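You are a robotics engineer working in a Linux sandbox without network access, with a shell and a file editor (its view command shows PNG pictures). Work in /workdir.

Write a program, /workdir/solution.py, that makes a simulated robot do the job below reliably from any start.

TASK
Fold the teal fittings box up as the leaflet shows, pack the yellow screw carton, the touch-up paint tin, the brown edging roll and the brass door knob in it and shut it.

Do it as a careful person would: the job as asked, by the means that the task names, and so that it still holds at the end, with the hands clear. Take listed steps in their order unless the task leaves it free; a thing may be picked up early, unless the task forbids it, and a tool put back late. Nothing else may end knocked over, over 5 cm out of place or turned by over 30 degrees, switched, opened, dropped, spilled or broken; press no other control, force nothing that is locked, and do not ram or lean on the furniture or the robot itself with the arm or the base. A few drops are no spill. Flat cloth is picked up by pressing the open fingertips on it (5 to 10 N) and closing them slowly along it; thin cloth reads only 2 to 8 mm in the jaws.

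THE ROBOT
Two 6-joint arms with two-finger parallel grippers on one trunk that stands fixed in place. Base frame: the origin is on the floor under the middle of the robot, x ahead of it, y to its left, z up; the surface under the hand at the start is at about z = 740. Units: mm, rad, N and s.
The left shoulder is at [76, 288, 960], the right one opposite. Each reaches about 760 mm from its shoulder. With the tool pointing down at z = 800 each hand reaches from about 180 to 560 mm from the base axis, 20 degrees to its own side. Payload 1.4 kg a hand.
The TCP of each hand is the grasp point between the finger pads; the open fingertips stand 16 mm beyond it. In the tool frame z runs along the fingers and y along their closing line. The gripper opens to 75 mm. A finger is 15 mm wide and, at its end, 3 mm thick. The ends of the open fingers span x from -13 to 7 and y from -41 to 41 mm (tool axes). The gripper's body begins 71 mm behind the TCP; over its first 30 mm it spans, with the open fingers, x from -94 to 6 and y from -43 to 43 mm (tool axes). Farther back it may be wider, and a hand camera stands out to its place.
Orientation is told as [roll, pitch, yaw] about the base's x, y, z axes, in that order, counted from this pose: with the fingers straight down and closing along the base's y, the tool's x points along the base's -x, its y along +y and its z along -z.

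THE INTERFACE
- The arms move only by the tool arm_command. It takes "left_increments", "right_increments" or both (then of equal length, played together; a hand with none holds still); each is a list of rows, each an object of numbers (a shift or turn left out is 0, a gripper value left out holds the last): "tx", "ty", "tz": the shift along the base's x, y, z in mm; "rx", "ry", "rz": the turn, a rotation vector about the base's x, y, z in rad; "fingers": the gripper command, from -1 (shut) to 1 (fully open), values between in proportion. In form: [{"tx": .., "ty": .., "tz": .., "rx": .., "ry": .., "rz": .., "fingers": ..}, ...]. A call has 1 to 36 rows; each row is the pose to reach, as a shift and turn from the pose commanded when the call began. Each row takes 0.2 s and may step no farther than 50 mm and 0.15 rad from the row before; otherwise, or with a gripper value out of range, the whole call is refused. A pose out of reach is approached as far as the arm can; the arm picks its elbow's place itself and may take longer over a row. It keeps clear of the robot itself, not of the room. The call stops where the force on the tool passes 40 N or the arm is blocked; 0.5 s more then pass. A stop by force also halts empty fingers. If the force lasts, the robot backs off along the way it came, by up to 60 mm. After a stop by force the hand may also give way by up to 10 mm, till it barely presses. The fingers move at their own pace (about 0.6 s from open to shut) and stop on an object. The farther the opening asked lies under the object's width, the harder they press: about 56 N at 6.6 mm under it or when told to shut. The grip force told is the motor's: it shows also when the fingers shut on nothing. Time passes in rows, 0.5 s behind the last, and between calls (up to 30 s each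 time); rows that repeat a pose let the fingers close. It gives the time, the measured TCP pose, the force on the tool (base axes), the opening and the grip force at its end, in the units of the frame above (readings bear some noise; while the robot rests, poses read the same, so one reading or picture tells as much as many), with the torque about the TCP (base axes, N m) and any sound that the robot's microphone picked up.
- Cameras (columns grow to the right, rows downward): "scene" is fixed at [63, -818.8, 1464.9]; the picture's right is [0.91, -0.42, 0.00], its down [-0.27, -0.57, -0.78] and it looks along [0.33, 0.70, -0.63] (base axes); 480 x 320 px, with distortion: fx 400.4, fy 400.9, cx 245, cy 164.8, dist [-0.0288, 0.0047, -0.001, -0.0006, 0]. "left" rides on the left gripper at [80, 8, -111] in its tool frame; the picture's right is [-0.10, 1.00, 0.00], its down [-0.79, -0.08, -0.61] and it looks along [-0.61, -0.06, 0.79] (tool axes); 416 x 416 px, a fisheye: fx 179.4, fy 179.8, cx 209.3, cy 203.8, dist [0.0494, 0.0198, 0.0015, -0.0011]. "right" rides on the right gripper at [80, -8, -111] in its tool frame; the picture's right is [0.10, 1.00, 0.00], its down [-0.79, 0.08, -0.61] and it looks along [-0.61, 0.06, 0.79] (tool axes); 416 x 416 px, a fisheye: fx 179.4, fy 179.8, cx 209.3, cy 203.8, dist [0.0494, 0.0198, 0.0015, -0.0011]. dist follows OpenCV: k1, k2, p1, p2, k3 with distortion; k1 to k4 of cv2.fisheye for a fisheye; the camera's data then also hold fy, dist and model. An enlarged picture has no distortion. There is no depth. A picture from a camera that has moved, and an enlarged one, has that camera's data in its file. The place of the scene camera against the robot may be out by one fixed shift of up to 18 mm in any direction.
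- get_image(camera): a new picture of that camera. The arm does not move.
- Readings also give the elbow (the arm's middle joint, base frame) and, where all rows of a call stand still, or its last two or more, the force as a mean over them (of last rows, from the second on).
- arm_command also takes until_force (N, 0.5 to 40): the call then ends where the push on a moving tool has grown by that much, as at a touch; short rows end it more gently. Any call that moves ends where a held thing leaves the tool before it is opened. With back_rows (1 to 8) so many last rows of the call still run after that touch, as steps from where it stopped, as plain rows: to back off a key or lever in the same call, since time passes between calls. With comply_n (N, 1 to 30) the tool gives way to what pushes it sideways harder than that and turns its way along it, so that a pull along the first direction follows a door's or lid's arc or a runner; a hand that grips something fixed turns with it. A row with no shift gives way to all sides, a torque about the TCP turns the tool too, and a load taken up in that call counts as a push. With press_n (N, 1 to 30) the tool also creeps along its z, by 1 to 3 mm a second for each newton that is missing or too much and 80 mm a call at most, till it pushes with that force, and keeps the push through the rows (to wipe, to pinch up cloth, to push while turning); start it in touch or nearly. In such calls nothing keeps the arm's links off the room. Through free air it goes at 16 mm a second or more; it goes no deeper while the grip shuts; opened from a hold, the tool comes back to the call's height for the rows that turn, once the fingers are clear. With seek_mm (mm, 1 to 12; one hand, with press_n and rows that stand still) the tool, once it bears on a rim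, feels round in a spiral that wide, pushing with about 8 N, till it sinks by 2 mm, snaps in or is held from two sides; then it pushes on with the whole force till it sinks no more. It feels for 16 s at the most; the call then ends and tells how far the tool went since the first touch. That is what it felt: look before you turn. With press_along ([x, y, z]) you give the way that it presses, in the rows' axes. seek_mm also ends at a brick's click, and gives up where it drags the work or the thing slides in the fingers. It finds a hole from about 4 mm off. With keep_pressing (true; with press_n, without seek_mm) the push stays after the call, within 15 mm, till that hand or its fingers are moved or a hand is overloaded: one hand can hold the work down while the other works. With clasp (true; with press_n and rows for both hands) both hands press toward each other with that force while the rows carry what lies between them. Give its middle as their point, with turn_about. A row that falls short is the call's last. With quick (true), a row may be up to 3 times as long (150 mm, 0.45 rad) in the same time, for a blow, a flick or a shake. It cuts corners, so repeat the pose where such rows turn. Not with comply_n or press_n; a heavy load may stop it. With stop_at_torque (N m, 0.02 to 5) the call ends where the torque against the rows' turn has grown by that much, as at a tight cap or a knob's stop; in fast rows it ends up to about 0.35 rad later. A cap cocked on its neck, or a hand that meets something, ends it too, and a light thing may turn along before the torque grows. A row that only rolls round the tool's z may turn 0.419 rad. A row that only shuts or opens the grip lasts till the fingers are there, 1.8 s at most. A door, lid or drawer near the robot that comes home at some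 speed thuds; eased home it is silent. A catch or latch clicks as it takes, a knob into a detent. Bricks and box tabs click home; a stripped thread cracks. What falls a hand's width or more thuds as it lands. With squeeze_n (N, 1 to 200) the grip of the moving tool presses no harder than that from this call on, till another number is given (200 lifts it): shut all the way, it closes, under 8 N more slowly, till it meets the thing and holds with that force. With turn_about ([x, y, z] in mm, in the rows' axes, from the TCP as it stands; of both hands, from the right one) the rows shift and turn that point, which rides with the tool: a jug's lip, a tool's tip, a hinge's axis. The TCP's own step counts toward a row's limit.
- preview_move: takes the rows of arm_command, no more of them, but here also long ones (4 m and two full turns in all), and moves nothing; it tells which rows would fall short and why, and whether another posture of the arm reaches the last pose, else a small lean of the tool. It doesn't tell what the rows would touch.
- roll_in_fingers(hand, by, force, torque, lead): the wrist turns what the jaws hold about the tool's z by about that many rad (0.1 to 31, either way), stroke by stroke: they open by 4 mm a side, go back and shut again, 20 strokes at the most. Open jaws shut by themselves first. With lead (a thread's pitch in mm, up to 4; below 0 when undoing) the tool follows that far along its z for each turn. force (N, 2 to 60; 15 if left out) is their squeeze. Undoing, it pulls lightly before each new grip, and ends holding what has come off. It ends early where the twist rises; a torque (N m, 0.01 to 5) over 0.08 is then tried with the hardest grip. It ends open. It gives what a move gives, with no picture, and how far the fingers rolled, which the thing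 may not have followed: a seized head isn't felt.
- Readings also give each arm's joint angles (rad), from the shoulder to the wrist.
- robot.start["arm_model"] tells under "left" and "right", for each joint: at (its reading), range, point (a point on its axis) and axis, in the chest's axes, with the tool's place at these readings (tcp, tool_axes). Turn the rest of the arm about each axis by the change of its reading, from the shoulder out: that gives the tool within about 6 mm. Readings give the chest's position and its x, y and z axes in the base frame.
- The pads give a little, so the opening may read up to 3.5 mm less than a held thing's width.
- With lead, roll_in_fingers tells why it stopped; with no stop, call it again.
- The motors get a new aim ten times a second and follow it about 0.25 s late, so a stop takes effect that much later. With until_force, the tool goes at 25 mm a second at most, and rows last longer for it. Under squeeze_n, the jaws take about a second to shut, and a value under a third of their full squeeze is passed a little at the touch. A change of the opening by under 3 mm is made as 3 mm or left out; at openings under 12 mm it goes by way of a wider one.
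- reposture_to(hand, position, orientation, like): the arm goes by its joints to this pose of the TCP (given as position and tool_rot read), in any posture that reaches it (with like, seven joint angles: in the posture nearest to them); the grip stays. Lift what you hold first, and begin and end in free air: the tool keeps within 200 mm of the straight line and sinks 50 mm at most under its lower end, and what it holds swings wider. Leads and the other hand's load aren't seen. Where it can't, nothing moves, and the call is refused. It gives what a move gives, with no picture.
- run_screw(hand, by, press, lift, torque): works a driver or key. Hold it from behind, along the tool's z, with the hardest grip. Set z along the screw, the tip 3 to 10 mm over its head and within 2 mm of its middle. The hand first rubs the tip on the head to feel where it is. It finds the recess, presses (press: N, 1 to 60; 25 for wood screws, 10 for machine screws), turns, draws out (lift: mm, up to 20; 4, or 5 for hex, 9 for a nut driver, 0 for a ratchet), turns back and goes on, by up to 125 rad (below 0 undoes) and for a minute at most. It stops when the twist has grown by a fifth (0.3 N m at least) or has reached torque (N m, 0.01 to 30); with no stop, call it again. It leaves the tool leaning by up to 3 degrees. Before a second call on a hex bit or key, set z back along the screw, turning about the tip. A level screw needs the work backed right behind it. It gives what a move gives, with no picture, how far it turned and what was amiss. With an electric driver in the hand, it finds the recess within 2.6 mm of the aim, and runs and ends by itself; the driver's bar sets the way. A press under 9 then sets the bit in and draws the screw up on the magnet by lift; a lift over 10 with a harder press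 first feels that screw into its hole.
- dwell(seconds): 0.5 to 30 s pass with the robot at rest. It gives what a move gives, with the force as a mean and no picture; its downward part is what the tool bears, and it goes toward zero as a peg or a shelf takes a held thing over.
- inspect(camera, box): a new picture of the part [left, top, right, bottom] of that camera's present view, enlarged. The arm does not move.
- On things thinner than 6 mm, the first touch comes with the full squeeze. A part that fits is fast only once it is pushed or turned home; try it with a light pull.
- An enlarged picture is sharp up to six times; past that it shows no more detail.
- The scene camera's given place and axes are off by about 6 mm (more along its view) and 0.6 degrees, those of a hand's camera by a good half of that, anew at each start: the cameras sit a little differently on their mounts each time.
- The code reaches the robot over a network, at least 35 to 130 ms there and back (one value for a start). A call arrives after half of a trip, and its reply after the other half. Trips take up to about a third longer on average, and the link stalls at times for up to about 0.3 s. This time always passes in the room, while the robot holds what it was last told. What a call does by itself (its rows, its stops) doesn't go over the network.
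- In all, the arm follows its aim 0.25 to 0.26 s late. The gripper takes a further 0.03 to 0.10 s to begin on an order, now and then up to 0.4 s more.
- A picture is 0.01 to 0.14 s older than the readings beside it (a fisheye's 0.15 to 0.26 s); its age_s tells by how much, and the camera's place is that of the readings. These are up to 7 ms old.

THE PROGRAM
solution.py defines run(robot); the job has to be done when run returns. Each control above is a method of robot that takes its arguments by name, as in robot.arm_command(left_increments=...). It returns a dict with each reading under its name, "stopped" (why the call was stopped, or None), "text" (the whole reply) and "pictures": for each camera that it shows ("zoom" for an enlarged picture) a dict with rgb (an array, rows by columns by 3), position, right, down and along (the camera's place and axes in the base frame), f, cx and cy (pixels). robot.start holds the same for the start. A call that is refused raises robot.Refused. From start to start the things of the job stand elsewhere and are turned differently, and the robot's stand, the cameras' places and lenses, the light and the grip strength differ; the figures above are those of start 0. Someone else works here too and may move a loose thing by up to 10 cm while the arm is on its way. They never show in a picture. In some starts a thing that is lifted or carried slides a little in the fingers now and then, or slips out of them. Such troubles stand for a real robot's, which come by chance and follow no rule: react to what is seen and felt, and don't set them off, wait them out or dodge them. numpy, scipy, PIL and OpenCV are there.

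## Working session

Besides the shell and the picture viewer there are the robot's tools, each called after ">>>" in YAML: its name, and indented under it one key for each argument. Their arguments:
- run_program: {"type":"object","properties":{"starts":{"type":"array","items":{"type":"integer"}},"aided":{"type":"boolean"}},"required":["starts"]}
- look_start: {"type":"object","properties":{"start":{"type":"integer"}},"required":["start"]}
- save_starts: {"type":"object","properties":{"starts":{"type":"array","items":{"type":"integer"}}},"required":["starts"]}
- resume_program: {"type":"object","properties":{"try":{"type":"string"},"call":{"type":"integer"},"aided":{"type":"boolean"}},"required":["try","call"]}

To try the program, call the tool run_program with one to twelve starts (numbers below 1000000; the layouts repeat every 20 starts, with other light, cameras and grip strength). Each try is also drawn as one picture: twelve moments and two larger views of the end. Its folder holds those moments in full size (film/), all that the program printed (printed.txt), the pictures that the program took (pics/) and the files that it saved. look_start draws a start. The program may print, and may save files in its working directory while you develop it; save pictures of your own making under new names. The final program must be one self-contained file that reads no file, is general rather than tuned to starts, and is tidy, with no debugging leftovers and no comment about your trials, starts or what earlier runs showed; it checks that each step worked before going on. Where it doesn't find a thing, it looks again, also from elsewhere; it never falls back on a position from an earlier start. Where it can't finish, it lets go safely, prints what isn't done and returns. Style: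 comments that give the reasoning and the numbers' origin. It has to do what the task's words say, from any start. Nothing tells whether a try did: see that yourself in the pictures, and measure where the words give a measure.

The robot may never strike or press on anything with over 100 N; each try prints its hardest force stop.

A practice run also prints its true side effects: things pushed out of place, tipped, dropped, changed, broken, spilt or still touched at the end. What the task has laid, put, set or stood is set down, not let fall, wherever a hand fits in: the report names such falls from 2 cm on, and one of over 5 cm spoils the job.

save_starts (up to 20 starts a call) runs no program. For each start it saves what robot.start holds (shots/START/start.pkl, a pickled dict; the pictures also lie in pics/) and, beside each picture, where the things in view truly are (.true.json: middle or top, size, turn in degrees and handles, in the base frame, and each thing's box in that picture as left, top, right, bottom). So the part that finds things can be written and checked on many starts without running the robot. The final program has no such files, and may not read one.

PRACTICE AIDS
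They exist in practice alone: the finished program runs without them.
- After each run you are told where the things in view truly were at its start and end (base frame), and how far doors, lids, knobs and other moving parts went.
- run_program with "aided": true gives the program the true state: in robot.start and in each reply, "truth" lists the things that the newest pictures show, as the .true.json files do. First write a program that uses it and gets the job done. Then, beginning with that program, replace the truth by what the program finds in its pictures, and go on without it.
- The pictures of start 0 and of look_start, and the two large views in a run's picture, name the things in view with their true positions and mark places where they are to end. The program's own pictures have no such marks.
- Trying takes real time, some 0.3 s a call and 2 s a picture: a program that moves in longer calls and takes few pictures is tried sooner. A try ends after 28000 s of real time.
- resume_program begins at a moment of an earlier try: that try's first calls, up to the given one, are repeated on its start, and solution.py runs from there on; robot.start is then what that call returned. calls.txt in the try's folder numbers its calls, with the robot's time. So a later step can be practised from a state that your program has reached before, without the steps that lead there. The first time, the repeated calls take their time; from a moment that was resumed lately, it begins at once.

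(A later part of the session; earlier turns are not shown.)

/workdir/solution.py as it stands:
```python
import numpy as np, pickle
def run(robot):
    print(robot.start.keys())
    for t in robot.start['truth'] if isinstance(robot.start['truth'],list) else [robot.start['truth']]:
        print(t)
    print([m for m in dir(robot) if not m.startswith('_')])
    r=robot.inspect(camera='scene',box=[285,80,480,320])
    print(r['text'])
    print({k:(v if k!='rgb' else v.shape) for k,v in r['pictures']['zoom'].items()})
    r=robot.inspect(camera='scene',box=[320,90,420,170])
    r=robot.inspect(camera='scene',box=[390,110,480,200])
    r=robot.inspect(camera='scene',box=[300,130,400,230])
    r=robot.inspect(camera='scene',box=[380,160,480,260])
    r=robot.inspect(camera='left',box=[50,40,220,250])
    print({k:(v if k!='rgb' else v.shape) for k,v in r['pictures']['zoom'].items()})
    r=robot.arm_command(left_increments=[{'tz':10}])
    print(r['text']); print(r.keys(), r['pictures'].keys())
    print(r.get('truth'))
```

```bash
cd /workdir
cat > dev/lib0.py <<'E'
import numpy as np, pickle, cv2
from scipy.spatial.transform import Rotation as Rot
R0=np.diag([-1.,1,-1])
def rv(v): return Rot.from_rotvec(v).as_matrix()
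def logR(R): return Rot.from_matrix(R).as_rotvec()
def rpy(r): return Rot.from_euler('xyz',r).as_matrix()@R0
LOG=[]
class Rig:
    def __init__(s,robot):
        s.r=robot; s.last=robot.start
        s.cmd={h:[s.pose(h)[0],s.pose(h)[1] if robot.start['t']>0 else R0.copy()] for h in('left','right')}
        LOG.append(('start',{}, {k:v for k,v in robot.start.items()},None))
    def call(s,name,**kw):
        r=getattr(s.r,name)(**kw)
        if 'left_position' in r: s.last=r
        LOG.append((name,kw,r,{h:[c[0].copy(),c[1].copy()] for h,c in s.cmd.items()}))
        return r
    def pose(s,h): return np.array(s.last[h+'_position']),rpy(s.last[h+'_tool_rot'])
    def move(s,step=30,rstep=0.12,hold=0,**kw):
        """left=/right=: list of (p,R,fingers) commanded waypoints, same count"""
        hs=[h for h in('left','right') if h in kw]
        W={h:kw.pop(h) for h in hs}
        rows={h:[] for h in hs}; prev={h:tuple(s.cmd[h]) for h in hs}
        for i in range(len(W[hs[0]])):
            n=1
            for h in hs:
                p,R,f=W[h][i]
                n=max(n,int(np.ceil(np.linalg.norm(p-prev[h][0])/step)),int(np.ceil(np.linalg.norm(logR(R@prev[h][1].T))/rstep)))
            for h in hs:
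                p,R,f=W[h][i]; p=np.array(p,float); w=logR(R@prev[h][1].T)
                for k in range(1,n+1):
                    rows[h].append((prev[h][0]+(p-prev[h][0])*k/n, rv(w*k/n)@prev[h][1], f))
                prev[h]=(p,R)
        for h in hs: rows[h]+=[rows[h][-1]]*hold
        N=len(rows[hs[0]])
        for a in range(0,N,36):
            args={}
            for h in hs:
                L=[]
                for p,R,f in rows[h][a:a+36]:
                    d=p-s.cmd[h][0]; w=logR(R@s.cmd[h][1].T)
                    row=dict(zip(('tx','ty','tz','rx','ry','rz'),map(float,[*d,*w])))
                    if f is not None: row['fingers']=float(f)
                    L.append(row)
                args[h+'_increments']=L
                s.cmd[h]=[p.copy(),R.copy()]
            r=s.call('arm_command',**args,**kw)
            if r['stopped']:
                print('STOP',r['stopped'])
                for h in hs: s.cmd[h]=list(s.pose(h))
                break
        return r
def save():
    pickle.dump(LOG,open('log.pkl','wb'))
np.set_printoptions(precision=1,suppress=True,linewidth=200)
E
cat > dev/e1.py <<'E'
def run(robot):
    g=Rig(robot)
    A=np.array
    def show(h):
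        p,R=g.pose(h); print(h,g.cmd[h][0],'err',p-g.cmd[h][0],np.degrees(logR(R@g.cmd[h][1].T)),'F',g.last[h+'_contact_force'])
    try:
        g.move(left=[(A([300,400,950.]),R0,1)],right=[(A([300,-350,950.]),R0,1)])
        r=g.call('inspect',camera='scene',box=[120,110,300,230])
        poses=[([430,57,950],[0,0,0]),([430,57,850],[0,0,0]),([350,0,850],[0,0,0.6]),([480,100,820],[0,-0.3,0]),([400,-60,800],[0.6,0,0]),([400,-60,800],[0,-0.6,1.2]),([330,57,790],[0,0,0]),([400,57,900],[0,0.4,0]),([430,57,950],[0,0,0])]
        for h,sg in(('right',1),('left',-1)):
            for p,r in poses:
                p=A(p,float); p[1]=57+sg*(p[1]-57)
                g.move(**{h:[(p,rpy(A(r)*[sg,1,sg]),1)]},hold=1); show(h)
                g.call('get_image',camera=h)
            g.move(**{h:[(A([300,-350*sg+50,950.]),R0,1)]})
        # gripper shape
        for r,f in (([0,0,0],1),([0,0,1.57],1),([0,0,1.57],-1),([0,0,0],-1)):
            g.move(right=[(A([350,-200,800.]),rpy(r),f)],hold=3); show('right')
            c=robot.start['pictures']['scene']; d=A([350,-200,850.])-c['position']
            x=c['cx']+c['f']*d@c['right']/(d@c['along']); y=c['cy']+c['f']*d@c['down']/(d@c['along'])
            g.call('inspect',camera='scene',box=[int(x-75),int(y-50),int(x+75),int(y+50)])
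        g.call('get_image',camera='right')
    finally: save()
E
cat dev/lib0.py dev/e1.py > solution.py
```

```text
(no output)
```

>>> run_program:
  starts: [5]
  aided: true

```text
start 5: the program ran to its end; ended at 62 s after 49 calls; force stops 0; side effects: none; picture: runs/004_start5/film.png
truly, at the start (base frame, mm): teal fittings box middle [360.0, 57.0, 741.0], turned -90.0 degrees; yellow screw carton middle [330.0, 326.0, 752.0], turned -164.0 degrees; teal fittings box inside top [362.0, 57.0, 743.0], turned -90.0 degrees; touch-up paint tin middle [473.0, 320.0, 755.0], turned -33.0 degrees; brown edging roll middle [525.0, -170.0, 751.0], turned 83.0 degrees; brass door knob middle [437.0, -328.0, 753.0], turned 161.0 degrees; teal fittings box right side middle [359.0, -64.0, 741.0], turned to 0.0 degrees (shut 90.0, open 0.0); teal fittings box right front ear middle [257.0, -63.0, 741.0], turned to -0.0 degrees (shut 90.0, open 0.0); teal fittings box right back ear middle [459.0, -64.0, 741.0], turned to 0.0 degrees (shut 90.0, open 0.0); teal fittings box front wall middle [259.0, 58.0, 741.0], turned to -0.0 degrees (shut 90.0, open 0.0); teal fittings box wall top middle [232.0, 58.0, 741.0], turned to -0.0 degrees (shut 90.0, open 0.0); teal fittings box inner wall middle [205.0, 58.0, 741.0], turned to -0.0 degrees (shut 90.0, open 0.0); teal fittings box back wall middle [461.0, 56.0, 741.0], turned to -0.0 degrees (shut 90.0, open 0.0); teal fittings box right lid wing middle [559.0, -55.0, 741.0], turned to 0.0 degrees (shut 90.0, open 0.0); teal fittings box left side middle [361.0, 178.0, 741.0], turned to 0.0 degrees (shut 90.0, open 0.0); teal fittings box lid middle [556.0, 56.0, 741.0], turned to -0.0 degrees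 (shut 90.0, open 0.0)
truly, at the end (base frame, mm): teal fittings box middle [360.0, 57.0, 741.0], turned -90.0 degrees; yellow screw carton middle [330.0, 326.0, 752.0], turned -164.0 degrees; teal fittings box inside top [362.0, 57.0, 743.0], turned -90.0 degrees; touch-up paint tin middle [473.0, 320.0, 755.0], turned -33.0 degrees; brown edging roll middle [525.0, -170.0, 751.0], turned 83.0 degrees; brass door knob middle [437.0, -328.0, 753.0], turned 161.0 degrees; teal fittings box right front ear middle [257.0, -63.0, 741.0], turned to -0.0 degrees (shut 90.0, open 0.0); teal fittings box right side middle [359.0, -64.0, 741.0], turned to 0.0 degrees (shut 90.0, open 0.0); teal fittings box right back ear middle [459.0, -64.0, 741.0], turned to 0.0 degrees (shut 90.0, open 0.0); teal fittings box left front ear middle [259.0, 178.0, 741.0], turned to -0.0 degrees (shut 90.0, open 0.0); teal fittings box left side middle [361.0, 178.0, 741.0], turned to 0.0 degrees (shut 90.0, open 0.0); teal fittings box right lid wing middle [559.0, -55.0, 741.0], turned to 0.0 degrees (shut 90.0, open 0.0); teal fittings box front wall middle [259.0, 58.0, 741.0], turned to -0.0 degrees (shut 90.0, open 0.0); teal fittings box wall top middle [232.0, 58.0, 741.0], turned to -0.0 degrees (shut 90.0, open 0.0); teal fittings box left back ear middle [461.0, 177.0, 741.0], turned to 0.0 degrees (shut 90.0, open 0.0); teal fittings box inner wall middle [205.0, 58.0, 741.0], turned to -0.0 degrees (shut 90.0, open 0.0)
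truly, parts that move: teal fittings box right side turns from 90 (shut) to 0 (open) degrees: 0 at the start, 0 to 0 on the way, 0 at the end; teal fittings box right front ear turns from 90 (shut) to 0 (open) degrees: -0 at the start, -0 to -0 on the way, -0 at the end; teal fittings box right back ear turns from 90 (shut) to 0 (open) degrees: 0 at the start, 0 to 0 on the way, 0 at the end; teal fittings box front wall turns from 90 (shut) to 0 (open) degrees: -0 at the start, -0 to -0 on the way, -0 at the end; teal fittings box wall top turns from 90 (shut) to 0 (open) degrees: -0 at the start, -0 to -0 on the way, -0 at the end; teal fittings box inner wall turns from 90 (shut) to 0 (open) degrees: -0 at the start, -0 to -0 on the way, -0 at the end; teal fittings box back wall turns from 90 (shut) to 0 (open) degrees: -0 at the start, -0 to -0 on the way, -0 at the end; teal fittings box right lid wing turns from 90 (shut) to 0 (open) degrees: 0 at the start, 0 to 0 on the way, 0 at the end
right [430.  57. 950.] err [-29.5 -92.9   2.6] [ 0.6 -1.3  0.4] F [-8.4, -6.9, -3.2]
right [430.  57. 850.] err [-29.5 -91.3   6.1] [ 0.7 -1.4  0.3] F [0.0, 0.4, 1.9]
right [350.   0. 850.] err [-29.2 -94.2  -4.7] [ 0.1 -0.3 -0.5] F [3.4, 2.1, -0.8]
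right [480. 100. 820.] err [-31.2 -94.8   2. ] [ 0.4 -1.   0.6] F [-3.7, -5.2, 0.6]
right [400. -60. 800.] err [-26.2 -91.3  -2.6] [-0.4 -1.6 -0.5] F [2.1, 0.0, 0.2]
right [400. -60. 800.] err [-31.9 -92.5  -4.7] [ 1.   0.6 -0.1] F [2.5, 1.3, -1.7]
right [330.  57. 790.] err [-29.3 -91.4   1.3] [ 0.6 -1.3  0.4] F [-1.5, -2.5, 1.2]
right [400.  57. 900.] err [-43.1 -92.2 -18.7] [ 0.  -6.   0.5] F [-3.6, -3.0, -0.9]
right [430.  57. 950.] err [-42.9 -94.1 -26.3] [ 0.1 -3.8  0.2] F [4.7, 2.1, 1.0]
left [430.  57. 950.] err [-10.1  27.    2.2] [0.1 0.  0.2] F [-6.3, 2.9, -2.2]
left [430.  57. 850.] err [-8.  24.7  7.8] [-0.1 -0.4  0.2] F [1.9, -1.8, 2.5]
left [350. 114. 850.] err [-10.4  27.   -5.7] [0.9 0.3 1.2] F [5.5, -1.5, -1.2]
left [480.  14. 820.] err [-11.   28.7   0.9] [0.3 0.1 0.4] F [-4.8, 3.6, 1.1]
left [400. 174. 800.] err [-4.2 23.6  1.8] [ 1.5 -1.1  0.8] F [0.5, -0.6, 1.0]
left [400. 174. 800.] err [-11.8  26.4  -5.7] [0.  0.7 1.5] F [4.2, 0.9, -0.8]
left [330.  57. 790.] err [-11.5  26.8   0.4] [ 0.3 -0.4  0.2] F [-2.5, 3.6, 0.8]
left [400.  57. 900.] err [-24.6  25.3 -21.3] [ 1.3 -5.2  0.3] F [-6.7, 3.1, -0.4]
left [430.  57. 950.] err [-25.6  27.2 -29. ] [ 0.8 -3.6  0.1] F [3.5, -1.1, 0.1]
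right [ 350. -200.  800.] err [-41.4 -93.2 -17.2] [ 0.7 -5.4  0.3] F [-0.2, -0.4, 0.4]
right [ 350. -200.  800.] err [-41.1 -93.6 -21.8] [ 4.7  0.1 -0.3] F [1.8, -1.5, -1.7]
right [ 350. -200.  800.] err [-42.1 -93.8 -22. ] [ 4.8  0.3 -0. ] F [2.4, -0.2, -1.8]
right [ 350. -200.  800.] err [-46.7 -90.7 -19.7] [ 0.7 -4.6  0.9] F [-1.3, 0.6, 1.2]
```

```bash
cd /workdir; ls runs/*start5 runs/*start5/pics | head -80 | tr '\n' ' '
```

```text
runs/004_start5: calls.txt film film.png log.pkl pics printed.txt solution.py  runs/004_start5/pics: 000_left.json 000_left.png 000_right.json 000_right.png 000_scene.json 000_scene.png 002_zoom.json 002_zoom.png 005_right.json 005_right.png 007_right.json 007_right.png 009_right.json 009_right.png 012_right.json 012_right.png 014_right.json 014_right.png 017_right.json 017_right.png 019_right.json 019_right.png 021_right.json 021_right.png 024_right.json 024_right.png 028_left.json 028_left.png 030_left.json 030_left.png 032_left.json 032_left.png 035_left.json 035_left.png 037_left.json 037_left.png 040_left.json 040_left.png 042_left.json 042_left.png 044_left.json 044_left.png 047_left.json 047_left.png 051_zoom.json 051_zoom.png 053_zoom.json 053_zoom.png 056_zoom.json 056_zoom.png 058_zoom.json 058_zoom.png 059_right.json 059_right.png 
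```

```bash
cd /workdir; cat > dev/lg.py <<'E'
import pickle,sys,numpy as np
L=pickle.load(open(sys.argv[1]+'/log.pkl','rb'))
std=('t:','left_','right_','chest','left joints','right joints')
for i in map(int,sys.argv[2:]):
    n,kw,r,c=L[i]
    print('---',i,n,{k:(v if not k.endswith('increments') else (len(v),{a:round(b,2) for a,b in v[-1].items()})) for k,v in kw.items()})
    print('\n'.join(l for l in r['text'].split('\n') if not l.startswith('chest') and 'moment' not in l and 'gripper' not in l and 'elbow' not in l))
E
python3 dev/lg.py runs/004_start5 0 1 3 17
```

```text
--- 0 start {}
t: 0.0
left_position: [244.3, 486.5, 993.1]
left_tool_rot: [0.018, 0.004, 0.007]
left_contact_force: [0.7, 0.0, 0.6]
left_joint angles: [-0.675, 0.08, 0.0, 1.691, 1.361, 1.587, -0.67]
right_position: [319.5, -102.2, 952.3]
right_tool_rot: [-0.004, -0.012, 0.005]
right_contact_force: [1.2, 0.3, 0.3]
right_joint angles: [0.581, 0.34, 0.0, 1.532, 1.26, 1.581, 0.578]
--- 1 arm_command {'left_increments': (9, {'tx': 55.7, 'ty': -86.5, 'tz': -43.1, 'rx': 0.0, 'ry': 0.0, 'rz': 0.0, 'fingers': 1.0}), 'right_increments': (9, {'tx': -19.5, 'ty': -247.8, 'tz': -2.3, 'rx': 0.0, 'ry': 0.0, 'rz': 0.0, 'fingers': 1.0})}
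t: 2.4
left_position: [301.0, 400.4, 954.1]
left_tool_rot: [0.016, -0.007, 0.003]
left_contact_force: [0.5, 0.7, 2.3]
left_joint angles: [-0.333, 0.108, 0.0, 1.813, 1.208, 1.583, -0.33]
right_position: [298.9, -350.4, 948.9]
right_tool_rot: [-0.014, -0.003, 0.005]
right_contact_force: [2.8, 1.2, 0.9]
right_joint angles: [-0.168, 0.061, 0.0, 1.887, 1.189, 1.585, -0.173]
left joints allow a turn about the tool's z of: [1.745, -2.443]
right joints allow a turn about the tool's z of: [2.269, -1.92]
--- 3 arm_command {'right_increments': (16, {'tx': 130.0, 'ty': 407.0, 'tz': 0.0, 'rx': 0.0, 'ry': 0.0, 'rz': 0.0, 'fingers': 1.0})}
t: 5.4
left_position: [300.8, 400.4, 954.1]
left_tool_rot: [0.016, -0.007, 0.003]
left_contact_force: [-0.6, 0.7, 1.3]
left_joint angles: [-0.333, 0.108, 0.0, 1.813, 1.208, 1.583, -0.33]
right_position: [400.5, -35.9, 952.6]
right_tool_rot: [0.01, -0.023, 0.007]
right_contact_force: [-8.4, -6.9, -3.2]
right_joint angles: [0.604, 0.829, 0.0, 0.761, 1.527, 1.574, 0.599]
right hand out of reach, approached as far as the arm can: row 12 (row 12: joint 4 at its end (1 is at the shoulder); short by 11.0 mm and 0.0 rad)
right joints allow a turn about the tool's z of: [1.396, 0.0]
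--- 17 arm_command {'right_increments': (6, {'tx': 70.0, 'ty': 0.0, 'tz': 110.0, 'rx': 0.0, 'ry': 0.4, 'rz': -0.0, 'fingers': 1.0})}
t: 20.7
left_position: [300.2, 400.0, 953.2]
left_tool_rot: [0.014, -0.004, 0.002]
left_contact_force: [0.1, 0.3, 1.2]
left_joint angles: [-0.332, 0.108, 0.0, 1.817, 1.208, 1.583, -0.33]
right_position: [356.9, -35.2, 881.3]
right_tool_rot: [0.0, 0.295, 0.009]
right_contact_force: [-3.6, -3.0, -0.9]
right_joint angles: [0.6, 0.956, 0.0, 0.906, 1.525, 1.407, 0.572]
right hand out of reach, approached as far as the arm can: row 5 (row 5: joint 4 at its end (1 is at the shoulder); short by 23.0 mm and 0.07 rad)
right joints allow a turn about the tool's z of: [1.396, -0.175]
```

```bash
cd /workdir; python3 -c "
import cv2,numpy as np
ims=[cv2.imread(f'runs/004_start5/pics/0{i}_zoom.png') for i in (51,53,56,58,'02')]+[cv2.resize(cv2.imread('runs/004_start5/pics/059_right.png'),(320,320))]
ims[-1]=np.hstack([ims[-1],np.zeros((320,160,3),np.uint8)])
ims=[cv2.resize(i,None,fx=1.3,fy=1.3,interpolation=cv2.INTER_CUBIC) for i in ims]
cv2.imwrite('dev/a.png',np.vstack([np.hstack(ims[0:3]),np.hstack(ims[3:6])]))
"
```

```text
(no output)
```

View /workdir/dev/a.png

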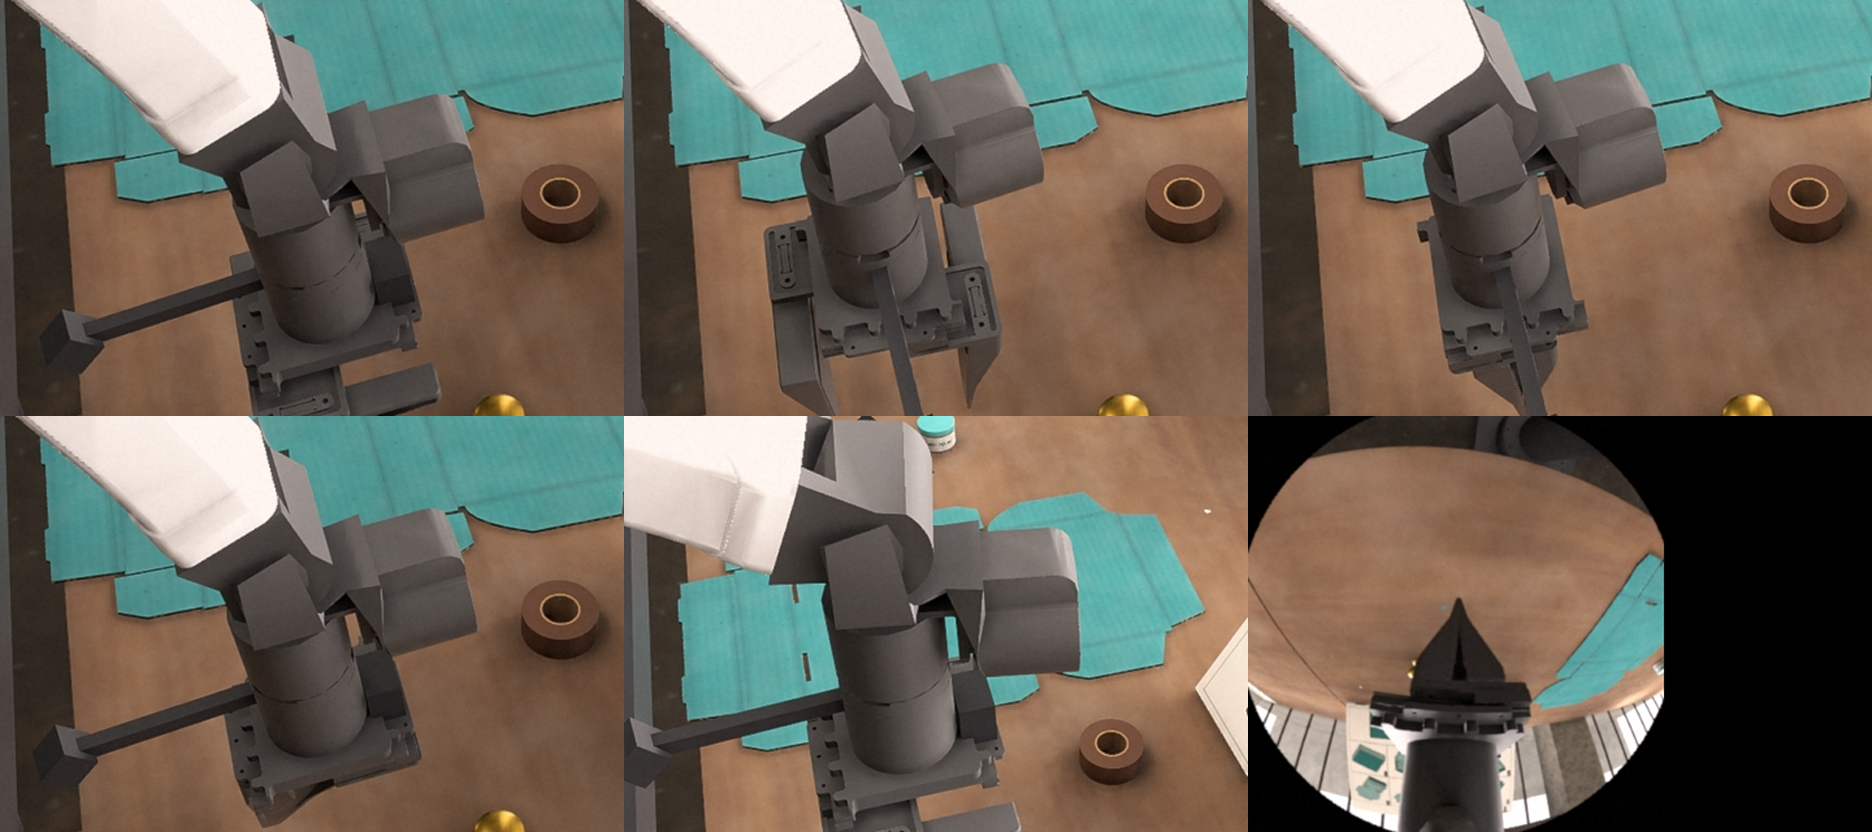

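```bash
cd /workdir; cat > dev/kin0.py <<'E'
import pickle,numpy as np,sys
sys.path.insert(0,'dev')
from lib0 import *
np.set_printoptions(precision=3,suppress=True,linewidth=200)
# reduce the arm model to its zero posture
def zero(m):
    J=[0,1,3,4,5,6]
    pts=np.array(m['point'])[J];ax=np.array(m['axis'])[J];q=np.array(m['at'])[J]
    ax/=np.linalg.norm(ax,axis=1)[:,None]
    tcp=np.array(m['tcp']);R=np.array(m['tool_axes']).T
    q0=np.array([0,0,np.pi/2,np.pi/2,np.pi/2,0])
    for j in range(5,-1,-1):
        T=rv(ax[j]*(q0[j]-q[j]))
        for k in range(j+1,6):
            pts[k]=pts[j]+T@(pts[k]-pts[j]);ax[k]=T@ax[k]
        tcp=pts[j]+T@(tcp-pts[j]);R=T@R
    return pts,ax,tcp,R
for h in('left','right'):
    Z=[zero(pickle.load(open(f'shots/{s}/start.pkl','rb'))['arm_model'][h]) for s in range(20)]
    for i,n in enumerate(['pts','ax','tcp','R']):
        a=np.array([z[i] for z in Z]); print(h,n,'\n',a.mean(0),'sd',a.std(0).max())
E
python3 dev/kin0.py
```

```text
left pts 
 [[ 60.    300.    -40.9  ]
 [ 79.992 299.967  -0.   ]
 [ 80.004 299.972 263.997]
 [324.999 299.977 324.002]
 [364.504 300.019 250.004]
 [325.004 300.008 214.704]] sd 0.04021255603159857
left ax 
 [[ 0.  0. -1.]
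 [-0.  1.  0.]
 [-0.  1.  0.]
 [-0.  1.  0.]
 [ 1.  0.  0.]
 [-0.  0.  1.]] sd 7.122010154944001e-05
left tcp 
 [281.005 300.017  83.704] sd 0.045699913075232086
left R 
 [[-1. -0.  0.]
 [-0.  1. -0.]
 [-0. -0. -1.]] sd 8.820477689440494e-05
right pts 
 [[  60.    -300.     -40.9  ]
 [  80.001 -299.981   -0.   ]
 [  80.001 -299.976  263.991]
 [ 325.003 -299.981  323.986]
 [ 364.505 -299.996  250.002]
 [ 325.001 -299.994  214.683]] sd 0.039271177773184174
right ax 
 [[ 0.  0.  1.]
 [-0.  1.  0.]
 [-0.  1.  0.]
 [-0.  1.  0.]
 [-1. -0.  0.]
 [-0.  0. -1.]] sd 8.028372716736844e-05
right tcp 
 [ 281.012 -300.003   83.702] sd 0.045436283455829424
right R 
 [[-1. -0. -0.]
 [-0.  1.  0.]
 [ 0.  0. -1.]] sd 8.237061475915782e-05
```

```bash
cd /workdir; cat >> dev/lib0.py <<'E'
# ---- kinematics (both arms written as the right one; the left's readings are mirrored)
SY={'left':300.,'right':-300.}
QLO=np.array([-2.58309,-1.53589,0.03491,-1.53589,0.03491,-2.05949]);QHI=np.array([3.01942,2.05949,3.05433,1.53589,3.10669,2.05949])
def Rx(a): c,s=np.cos(a),np.sin(a); return np.array([[1,0,0],[0,c,-s],[0,s,c]])
def Ry(a): c,s=np.cos(a),np.sin(a); return np.array([[c,0,s],[0,1,0],[-s,0,c]])
def Rz(a): c,s=np.cos(a),np.sin(a); return np.array([[c,-s,0],[s,c,0],[0,0,1]])
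def chain(h,q):
    m=1 if h=='right' else -1
    A=Rz(m*q[0]); p0=np.array([60,SY[h],960.]); p1=p0+A@[20,0,0]
    B=A@Ry(q[1]); p2=p1+B@[0,0,264]
    C=B@Ry(q[2]-np.pi/2); p3=p2+C@[245,0,60]
    D=C@Ry(q[3]-np.pi/2); p4=p3+D@[0,0,-74]
    E=D@Rx(-m*(q[4]-np.pi/2)); F=E@Rz(-m*q[5])
    p=p4+F@[-44,0,-166.3]
    return p,F@R0,[p0,p1,p2,p3,p4,p4],[m*A[:,2],A[:,1],A[:,1],A[:,1],-m*D[:,0],-m*E[:,2]]
def fk(h,q): return chain(h,q)[:2]
def jac(h,q):
    p,R,P,A=chain(h,q)
    return np.array([np.r_[np.cross(a,p-o),a] for o,a in zip(P,A)]).T
def ik(h,p,R):
    m=1 if h=='right' else -1
    F=R@R0; W=p-F@[-44,0,-166.3]-[60,SY[h],960]
    a=np.arctan2(W[1],W[0]); L=Rz(-a)@F
    th=np.arctan2(L[0,2],L[2,2]); b=np.arcsin(np.clip(-L[1,2],-1,1)); c=np.arctan2(L[1,0],L[1,1])
    x=np.hypot(W[0],W[1])-20+74*np.sin(th); z=W[2]+74*np.cos(th)
    l1,l2=264,np.hypot(245,60); d=np.hypot(x,z)
    k=(l1*l1+d*d-l2*l2)/(2*l1*d)
    if abs(k)>1: return None
    q2=np.arctan2(x,z)-np.arccos(k)
    q3=np.arctan2(x-l1*np.sin(q2),z-l1*np.cos(q2))-q2+np.arctan2(60,245)
    return np.array([m*a,q2,q3,th-q2-q3+np.pi,np.pi/2-m*b,-m*c])
def margin(h,p,R):
    q=ik(h,p,R)
    return -9 if q is None else min((q-QLO).min(),(QHI-q).min())
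def joints(r,h): return np.array(r[h+'_joint angles'])[[0,1,3,4,5,6]]
def project(c,P):
    d=np.asarray(P,float)-c['position']; x,y,z=d@c['right'],d@c['down'],d@c['along']
    k=c.get('dist')
    if c.get('model')=='fisheye':
        r=np.hypot(x,y)+1e-9; t=np.arctan2(r,z); t2=t*t
        s=t*(1+t2*(k[0]+t2*(k[1]+t2*(k[2]+t2*k[3]))))/r; a,b=x*s,y*s
    else:
        z=np.maximum(z,1e-3); a,b=x/z,y/z
        if k is not None:
            r2=a*a+b*b; s=1+r2*(k[0]+r2*(k[1]+r2*k[4]))
            a,b=a*s+2*k[2]*a*b+k[3]*(r2+2*a*a),b*s+k[2]*(r2+2*b*b)+2*k[3]*a*b
    return np.stack([c['cx']+c['f']*a,c['cy']+c.get('fy',c['f'])*b],-1)
E
cat > dev/t1.py <<'E'
import sys;sys.path.insert(0,'dev')
from lib0 import *
np.set_printoptions(precision=3)
L=pickle.load(open('runs/004_start5/log.pkl','rb'))
for n,kw,r,c in L[1:40:6]:
    if 'left_position' not in r: continue
    for h in SY:
        q=joints(r,h);p,R=fk(h,q);print(h,p-r[h+'_position'],logR(R@rpy(r[h+'_tool_rot']).T),ik(h,p,R)-q)
def rect(c,o,a,ur,vr,s,z=742):
    u,v=np.meshgrid(np.arange(*ur,1/s),np.arange(vr[1],vr[0],-1/s))
    P=np.stack([o[0]+u*np.cos(a)-v*np.sin(a),o[1]+u*np.sin(a)+v*np.cos(a),0*u+z],-1)
    m=project(c,P).astype(np.float32)
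    return cv2.remap(c['rgb'][...,::-1],m[...,0],m[...,1],cv2.INTER_CUBIC)
pics=[list(r['pictures'].values())[0] for n,kw,r,c in L[1:] if r['pictures']]
print(len(pics))
ims=[rect(pics[i],[360,57],0,(-220,360),(-190,190),1) for i in (1,2,4,10,11,13)]
for im in ims:
    for u in(-131.2,-124.6,-76.5,76.5,124.6,268): cv2.line(im,(int(u+220),0),(int(u+220),20),(0,0,255))
    for v in(-96.5,96.5): cv2.line(im,(0,int(190-v)),(20,int(190-v)),(0,0,255))
cv2.imwrite('dev/a.png',np.vstack([np.hstack(ims[:3]),np.hstack(ims[3:])]))
E
python3 dev/t1.py
```

```text
left [-0.066  0.167  0.044] [-0.    -0.001  0.   ] [ 0.  0.  0. -0.  0.  0.]
right [-0.263 -0.15  -0.22 ] [-0.001  0.001 -0.   ] [ 0. -0.  0.  0.  0.  0.]
left [-0.173 -0.049 -0.179] [-0.001  0.001  0.   ] [ 0.  0.  0. -0.  0.  0.]
right [ 0.286  0.151 -0.344] [ 0.001 -0.001  0.   ] [-0. -0.  0.  0.  0. -0.]
left [0.327 0.051 0.321] [ 0.001 -0.001  0.   ] [ 0.  0.  0. -0.  0.  0.]
right [-0.145 -0.241 -0.327] [ 0.     0.001 -0.002] [ 0. -0.  0.  0.  0.  0.]
left [-0.082  0.076  0.198] [ 0. -0.  0.] [ 0.  0.  0. -0.  0.  0.]
right [0.045 0.017 0.444] [ 0.001 -0.     0.001] [ 0. -0.  0.  0.  0.  0.]
24
```

View /workdir/dev/a.png

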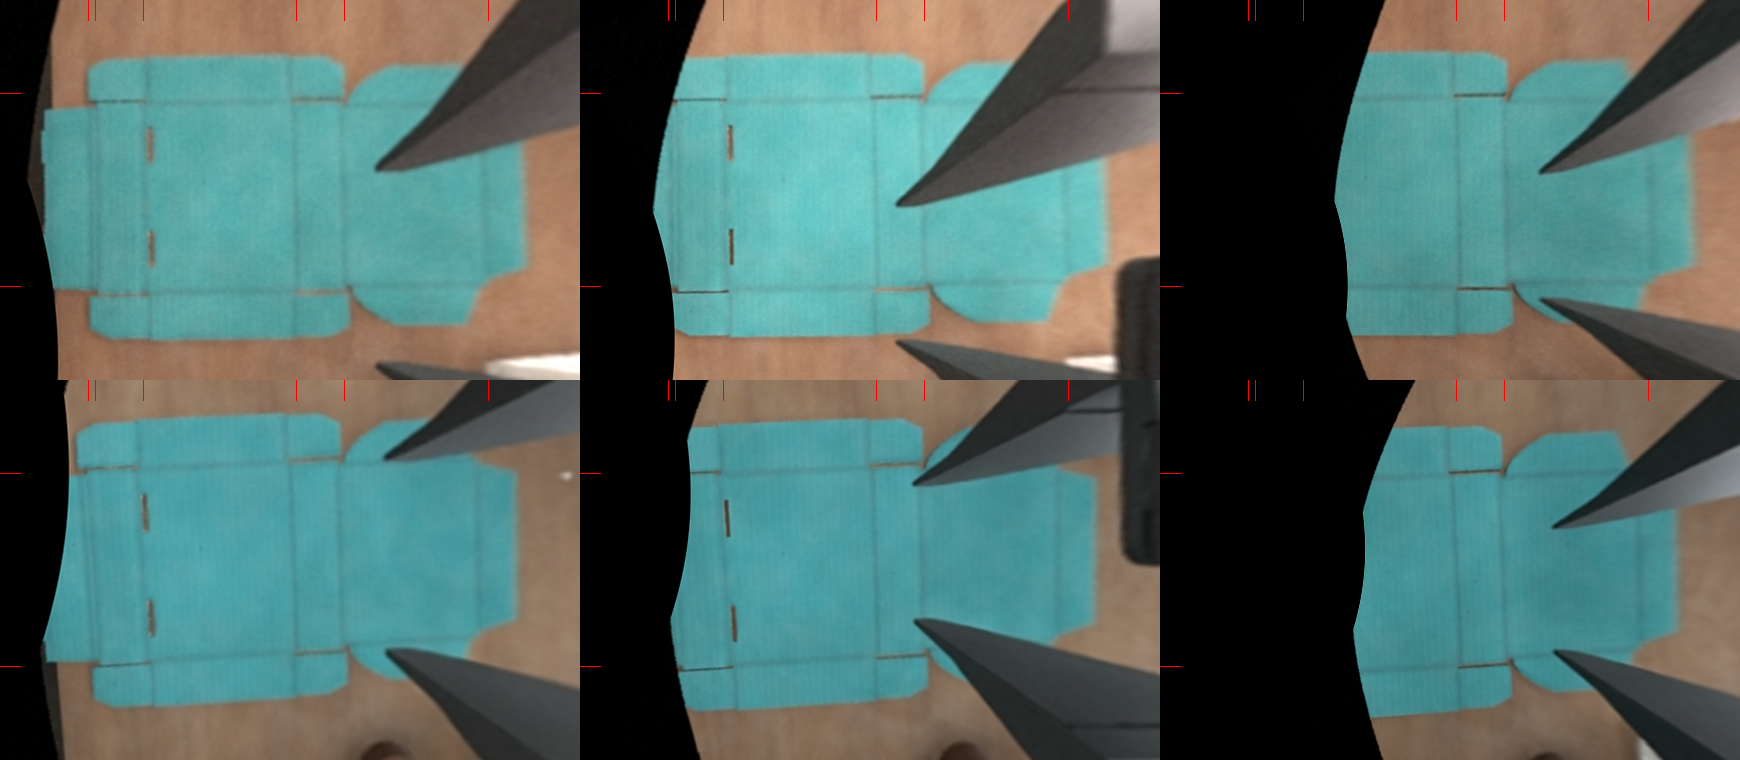

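```bash
cd /workdir; cat > dev/t2.py <<'E'
import sys;sys.path.insert(0,'dev')
from lib0 import *
for z in(760,800,860):
  print('z',z)
  for t in(-0.6,-0.3,0,0.3,0.6,0.9,1.2,1.5):
    ok=[r for r in range(50,900,5) if margin('right',np.array([60+r,-300,z]),Ry(-t)@R0)>0.02]
    print('  fwd tilt',t,(ok[0],ok[-1]) if ok else None,end=';')
  print()
s=pickle.load(open('shots/5/start.pkl','rb'));c=s['pictures']['scene']
p=np.array([420,-330,900.]);v=p-c['position'];v/=np.linalg.norm(v)
for name in 'xy':
  for sg in(1,-1):
    best=[]
    for a in np.arange(0,6.28,0.1):
        e=np.cross(v,[0,0,1]);e/=np.linalg.norm(e);z=rv(v*a)@e
        if name=='y': R=np.c_[np.cross(sg*v,z),sg*v,z]
        else: R=np.c_[sg*v,np.cross(z,sg*v),z]
        best.append((margin('right',p,R),logR(R@R0).round(3).tolist()))
    print(name,sg,max(best))
E
python3 dev/t2.py
```

```text
z 760
  fwd tilt -0.6 (50, 330);  fwd tilt -0.3 (50, 415);  fwd tilt 0 (60, 490);  fwd tilt 0.3 (130, 560);  fwd tilt 0.6 (210, 635);  fwd tilt 0.9 (300, 695);  fwd tilt 1.2 (425, 735);  fwd tilt 1.5 (555, 750);
z 800
  fwd tilt -0.6 (50, 315);  fwd tilt -0.3 (50, 405);  fwd tilt 0 (50, 485);  fwd tilt 0.3 (85, 555);  fwd tilt 0.6 (185, 630);  fwd tilt 0.9 (270, 695);  fwd tilt 1.2 (375, 740);  fwd tilt 1.5 (535, 760);
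z 860
  fwd tilt -0.6 (50, 275);  fwd tilt -0.3 (50, 375);  fwd tilt 0 (50, 470);  fwd tilt 0.3 (50, 545);  fwd tilt 0.6 (85, 620);  fwd tilt 0.9 (215, 690);  fwd tilt 1.2 (315, 740);  fwd tilt 1.5 (480, 770);
x 1 (np.float64(0.5329037189041013), [-0.291, -1.195, -1.237])
x -1 (np.float64(0.5597702584813908), [-0.928, 0.578, 1.382])
y 1 (np.float64(0.5377385191792863), [-0.967, -0.777, 0.249])
y -1 (np.float64(-0.21449984111758402), [0.325, 1.291, 2.54])
```

```bash
cd /workdir; cat >> dev/lib0.py <<'E'
def zoom(g,P,w=150,cam='scene'):
    c=g.scene; x,y=project(c,P)
    return g.call('inspect',camera='scene',box=[int(x-w/2),int(y-w/3),int(x+w/2),int(y+w/3)])
def angles(r,names=None):
    return {''.join(w[0] for w in t['name'][18:].split()) if t['name'][18:] not in('lid',) else 'lid':round(t['now']) for t in r['truth'] if 'now' in t}
def boxpose(r):
    for t in r['truth']:
        if t['name']=='teal fittings box': return t['centre'],t['yaw'],t['tilt']
E
cat > dev/e2.py <<'E'
def run(robot):
    g=Rig(robot); g.scene=robot.start['pictures']['scene']
    A=np.array
    try:
        g.move(left=[(A([250,480,950.]),R0,1)],right=[(A([200,-480,950.]),R0,1)])
        zoom(g,[420,57,740],210)
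        zoom(g,[280,57,740],130)
        zoom(g,[560,57,740],130)
        p=A([420,-330,900.])
        for w in ([-0.291, -1.195, -1.237],[-0.928, 0.578, 1.382],[-0.967, -0.777, 0.249]):
            g.move(right=[(A([400,-330,920.]),R0,1)])
            R=rv(w)@R0
            g.move(right=[(p,R,1)],hold=2)
            zoom(g,p+R@[-40,0,-40],150)
            g.move(right=[(p,R,-1)],hold=4)
            zoom(g,p+R@[-40,0,-40],150)
    finally: save()
E
cat dev/lib0.py dev/e2.py > solution.py
```

```text
(no output)
```

>>> run_program:
  starts: [5]

```text
start 5: the program ran to its end; ended at 30 s after 19 calls; force stops 0; side effects: none; picture: runs/005_start5/film.png
truly, at the start (base frame, mm): teal fittings box middle [360.0, 57.0, 741.0], turned -90.0 degrees; yellow screw carton middle [330.0, 326.0, 752.0], turned -164.0 degrees; teal fittings box inside top [362.0, 57.0, 743.0], turned -90.0 degrees; touch-up paint tin middle [473.0, 320.0, 755.0], turned -33.0 degrees; brown edging roll middle [525.0, -170.0, 751.0], turned 83.0 degrees; brass door knob middle [437.0, -328.0, 753.0], turned 161.0 degrees; teal fittings box right side middle [359.0, -64.0, 741.0], turned to 0.0 degrees (shut 90.0, open 0.0); teal fittings box right front ear middle [257.0, -63.0, 741.0], turned to -0.0 degrees (shut 90.0, open 0.0); teal fittings box right back ear middle [459.0, -64.0, 741.0], turned to 0.0 degrees (shut 90.0, open 0.0); teal fittings box front wall middle [259.0, 58.0, 741.0], turned to -0.0 degrees (shut 90.0, open 0.0); teal fittings box wall top middle [232.0, 58.0, 741.0], turned to -0.0 degrees (shut 90.0, open 0.0); teal fittings box inner wall middle [205.0, 58.0, 741.0], turned to -0.0 degrees (shut 90.0, open 0.0); teal fittings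 box back wall middle [461.0, 56.0, 741.0], turned to -0.0 degrees (shut 90.0, open 0.0); teal fittings box right lid wing middle [559.0, -55.0, 741.0], turned to 0.0 degrees (shut 90.0, open 0.0); teal fittings box left side middle [361.0, 178.0, 741.0], turned to 0.0 degrees (shut 90.0, open 0.0); teal fittings box lid middle [556.0, 56.0, 741.0], turned to -0.0 degrees (shut 90.0, open 0.0)
truly, at the end (base frame, mm): teal fittings box middle [360.0, 57.0, 741.0], turned -90.0 degrees; yellow screw carton middle [330.0, 326.0, 752.0], turned -164.0 degrees; teal fittings box inside top [362.0, 57.0, 743.0], turned -90.0 degrees; touch-up paint tin middle [473.0, 320.0, 755.0], turned -33.0 degrees; brown edging roll middle [525.0, -170.0, 751.0], turned 83.0 degrees; brass door knob middle [437.0, -328.0, 753.0], turned 161.0 degrees; fittings box leaflet middle [732.0, -318.0, 873.0], turned -86.0 degrees; teal fittings box right back ear middle [459.0, -64.0, 741.0], turned to 0.0 degrees (shut 90.0, open 0.0); teal fittings box right side middle [359.0, -64.0, 741.0], turned to 0.0 degrees (shut 90.0, open 0.0); teal fittings box right lid wing middle [559.0, -55.0, 741.0], turned to 0.0 degrees (shut 90.0, open 0.0); teal fittings box right front ear middle [257.0, -63.0, 741.0], turned to -0.0 degrees (shut 90.0, open 0.0); teal fittings box left front ear middle [259.0, 178.0, 741.0], turned to -0.0 degrees (shut 90.0, open 0.0); teal fittings box left side middle [361.0, 178.0, 741.0], turned to 0.0 degrees (shut 90.0, open 0.0); teal fittings box back wall middle [461.0, 56.0, 741.0], turned to -0.0 degrees (shut 90.0, open 0.0); teal fittings box left back ear middle [461.0, 177.0, 741.0], turned to 0.0 degrees (shut 90.0, open 0.0); teal fittings box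 lid middle [556.0, 56.0, 741.0], turned to -0.0 degrees (shut 90.0, open 0.0)
truly, parts that move: teal fittings box right side turns from 90 (shut) to 0 (open) degrees: 0 at the start, 0 to 0 on the way, 0 at the end; teal fittings box right front ear turns from 90 (shut) to 0 (open) degrees: -0 at the start, -0 to -0 on the way, -0 at the end; teal fittings box right back ear turns from 90 (shut) to 0 (open) degrees: 0 at the start, 0 to 0 on the way, 0 at the end; teal fittings box front wall turns from 90 (shut) to 0 (open) degrees: -0 at the start, -0 to -0 on the way, -0 at the end; teal fittings box wall top turns from 90 (shut) to 0 (open) degrees: -0 at the start, -0 to -0 on the way, -0 at the end; teal fittings box inner wall turns from 90 (shut) to 0 (open) degrees: -0 at the start, -0 to -0 on the way, -0 at the end; teal fittings box back wall turns from 90 (shut) to 0 (open) degrees: -0 at the start, -0 to -0 on the way, -0 at the end; teal fittings box right lid wing turns from 90 (shut) to 0 (open) degrees: 0 at the start, 0 to 0 on the way, 0 at the end
```

```bash
cd /workdir; cat > dev/t3.py <<'E'
import sys;sys.path.insert(0,'dev')
from lib0 import *
L=pickle.load(open('runs/005_start5/log.pkl','rb'))
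Z=[];last=None
for n,kw,r,c in L:
    if 'right_position' in r: last=r
    if n=='inspect': Z.append((r['pictures']['zoom'],last))
def rect(c,O,U,V,ur,vr,s):
    u,v=np.meshgrid(np.arange(*ur,1/s),np.arange(vr[1],vr[0],-1/s))
    P=O+u[...,None]*U+v[...,None]*V
    m=project(c,P).astype(np.float32)
    im=cv2.remap(c['rgb'][...,::-1],m[...,0],m[...,1],cv2.INTER_CUBIC)
    for x in range(ur[0],ur[1],10):
        for y in range(vr[0],vr[1],10):
            cv2.circle(im,(int((x-ur[0])*s),int((vr[1]-y)*s)),1 if (x%50 or y%50) else 2,(0,0,255) if x and y else (0,255,255),-1)
    return im
ims=[]
for i,(c,r) in enumerate(Z[3:]):
    p=np.array(r['right_position']);R=rpy(r['right_tool_rot'])
    if i<4: ims.append(rect(c,p-R[:,0]*10,R[:,1],R[:,2],(-80,80),(-130,40),3))
    else: ims.append(rect(c,p,R[:,0],R[:,2],(-120,40),(-130,40),3))
cv2.imwrite('dev/a.png',np.vstack([np.hstack(ims[0::2]),np.hstack(ims[1::2])]))
im=rect(Z[0][0],np.array([360,57,743.]),np.array([1,0,0]),np.array([0,1,0]),(-200,330),(-170,170),3)
cv2.imwrite('dev/b.png',im)
E
python3 dev/t3.py
```

```text
(no output)
```

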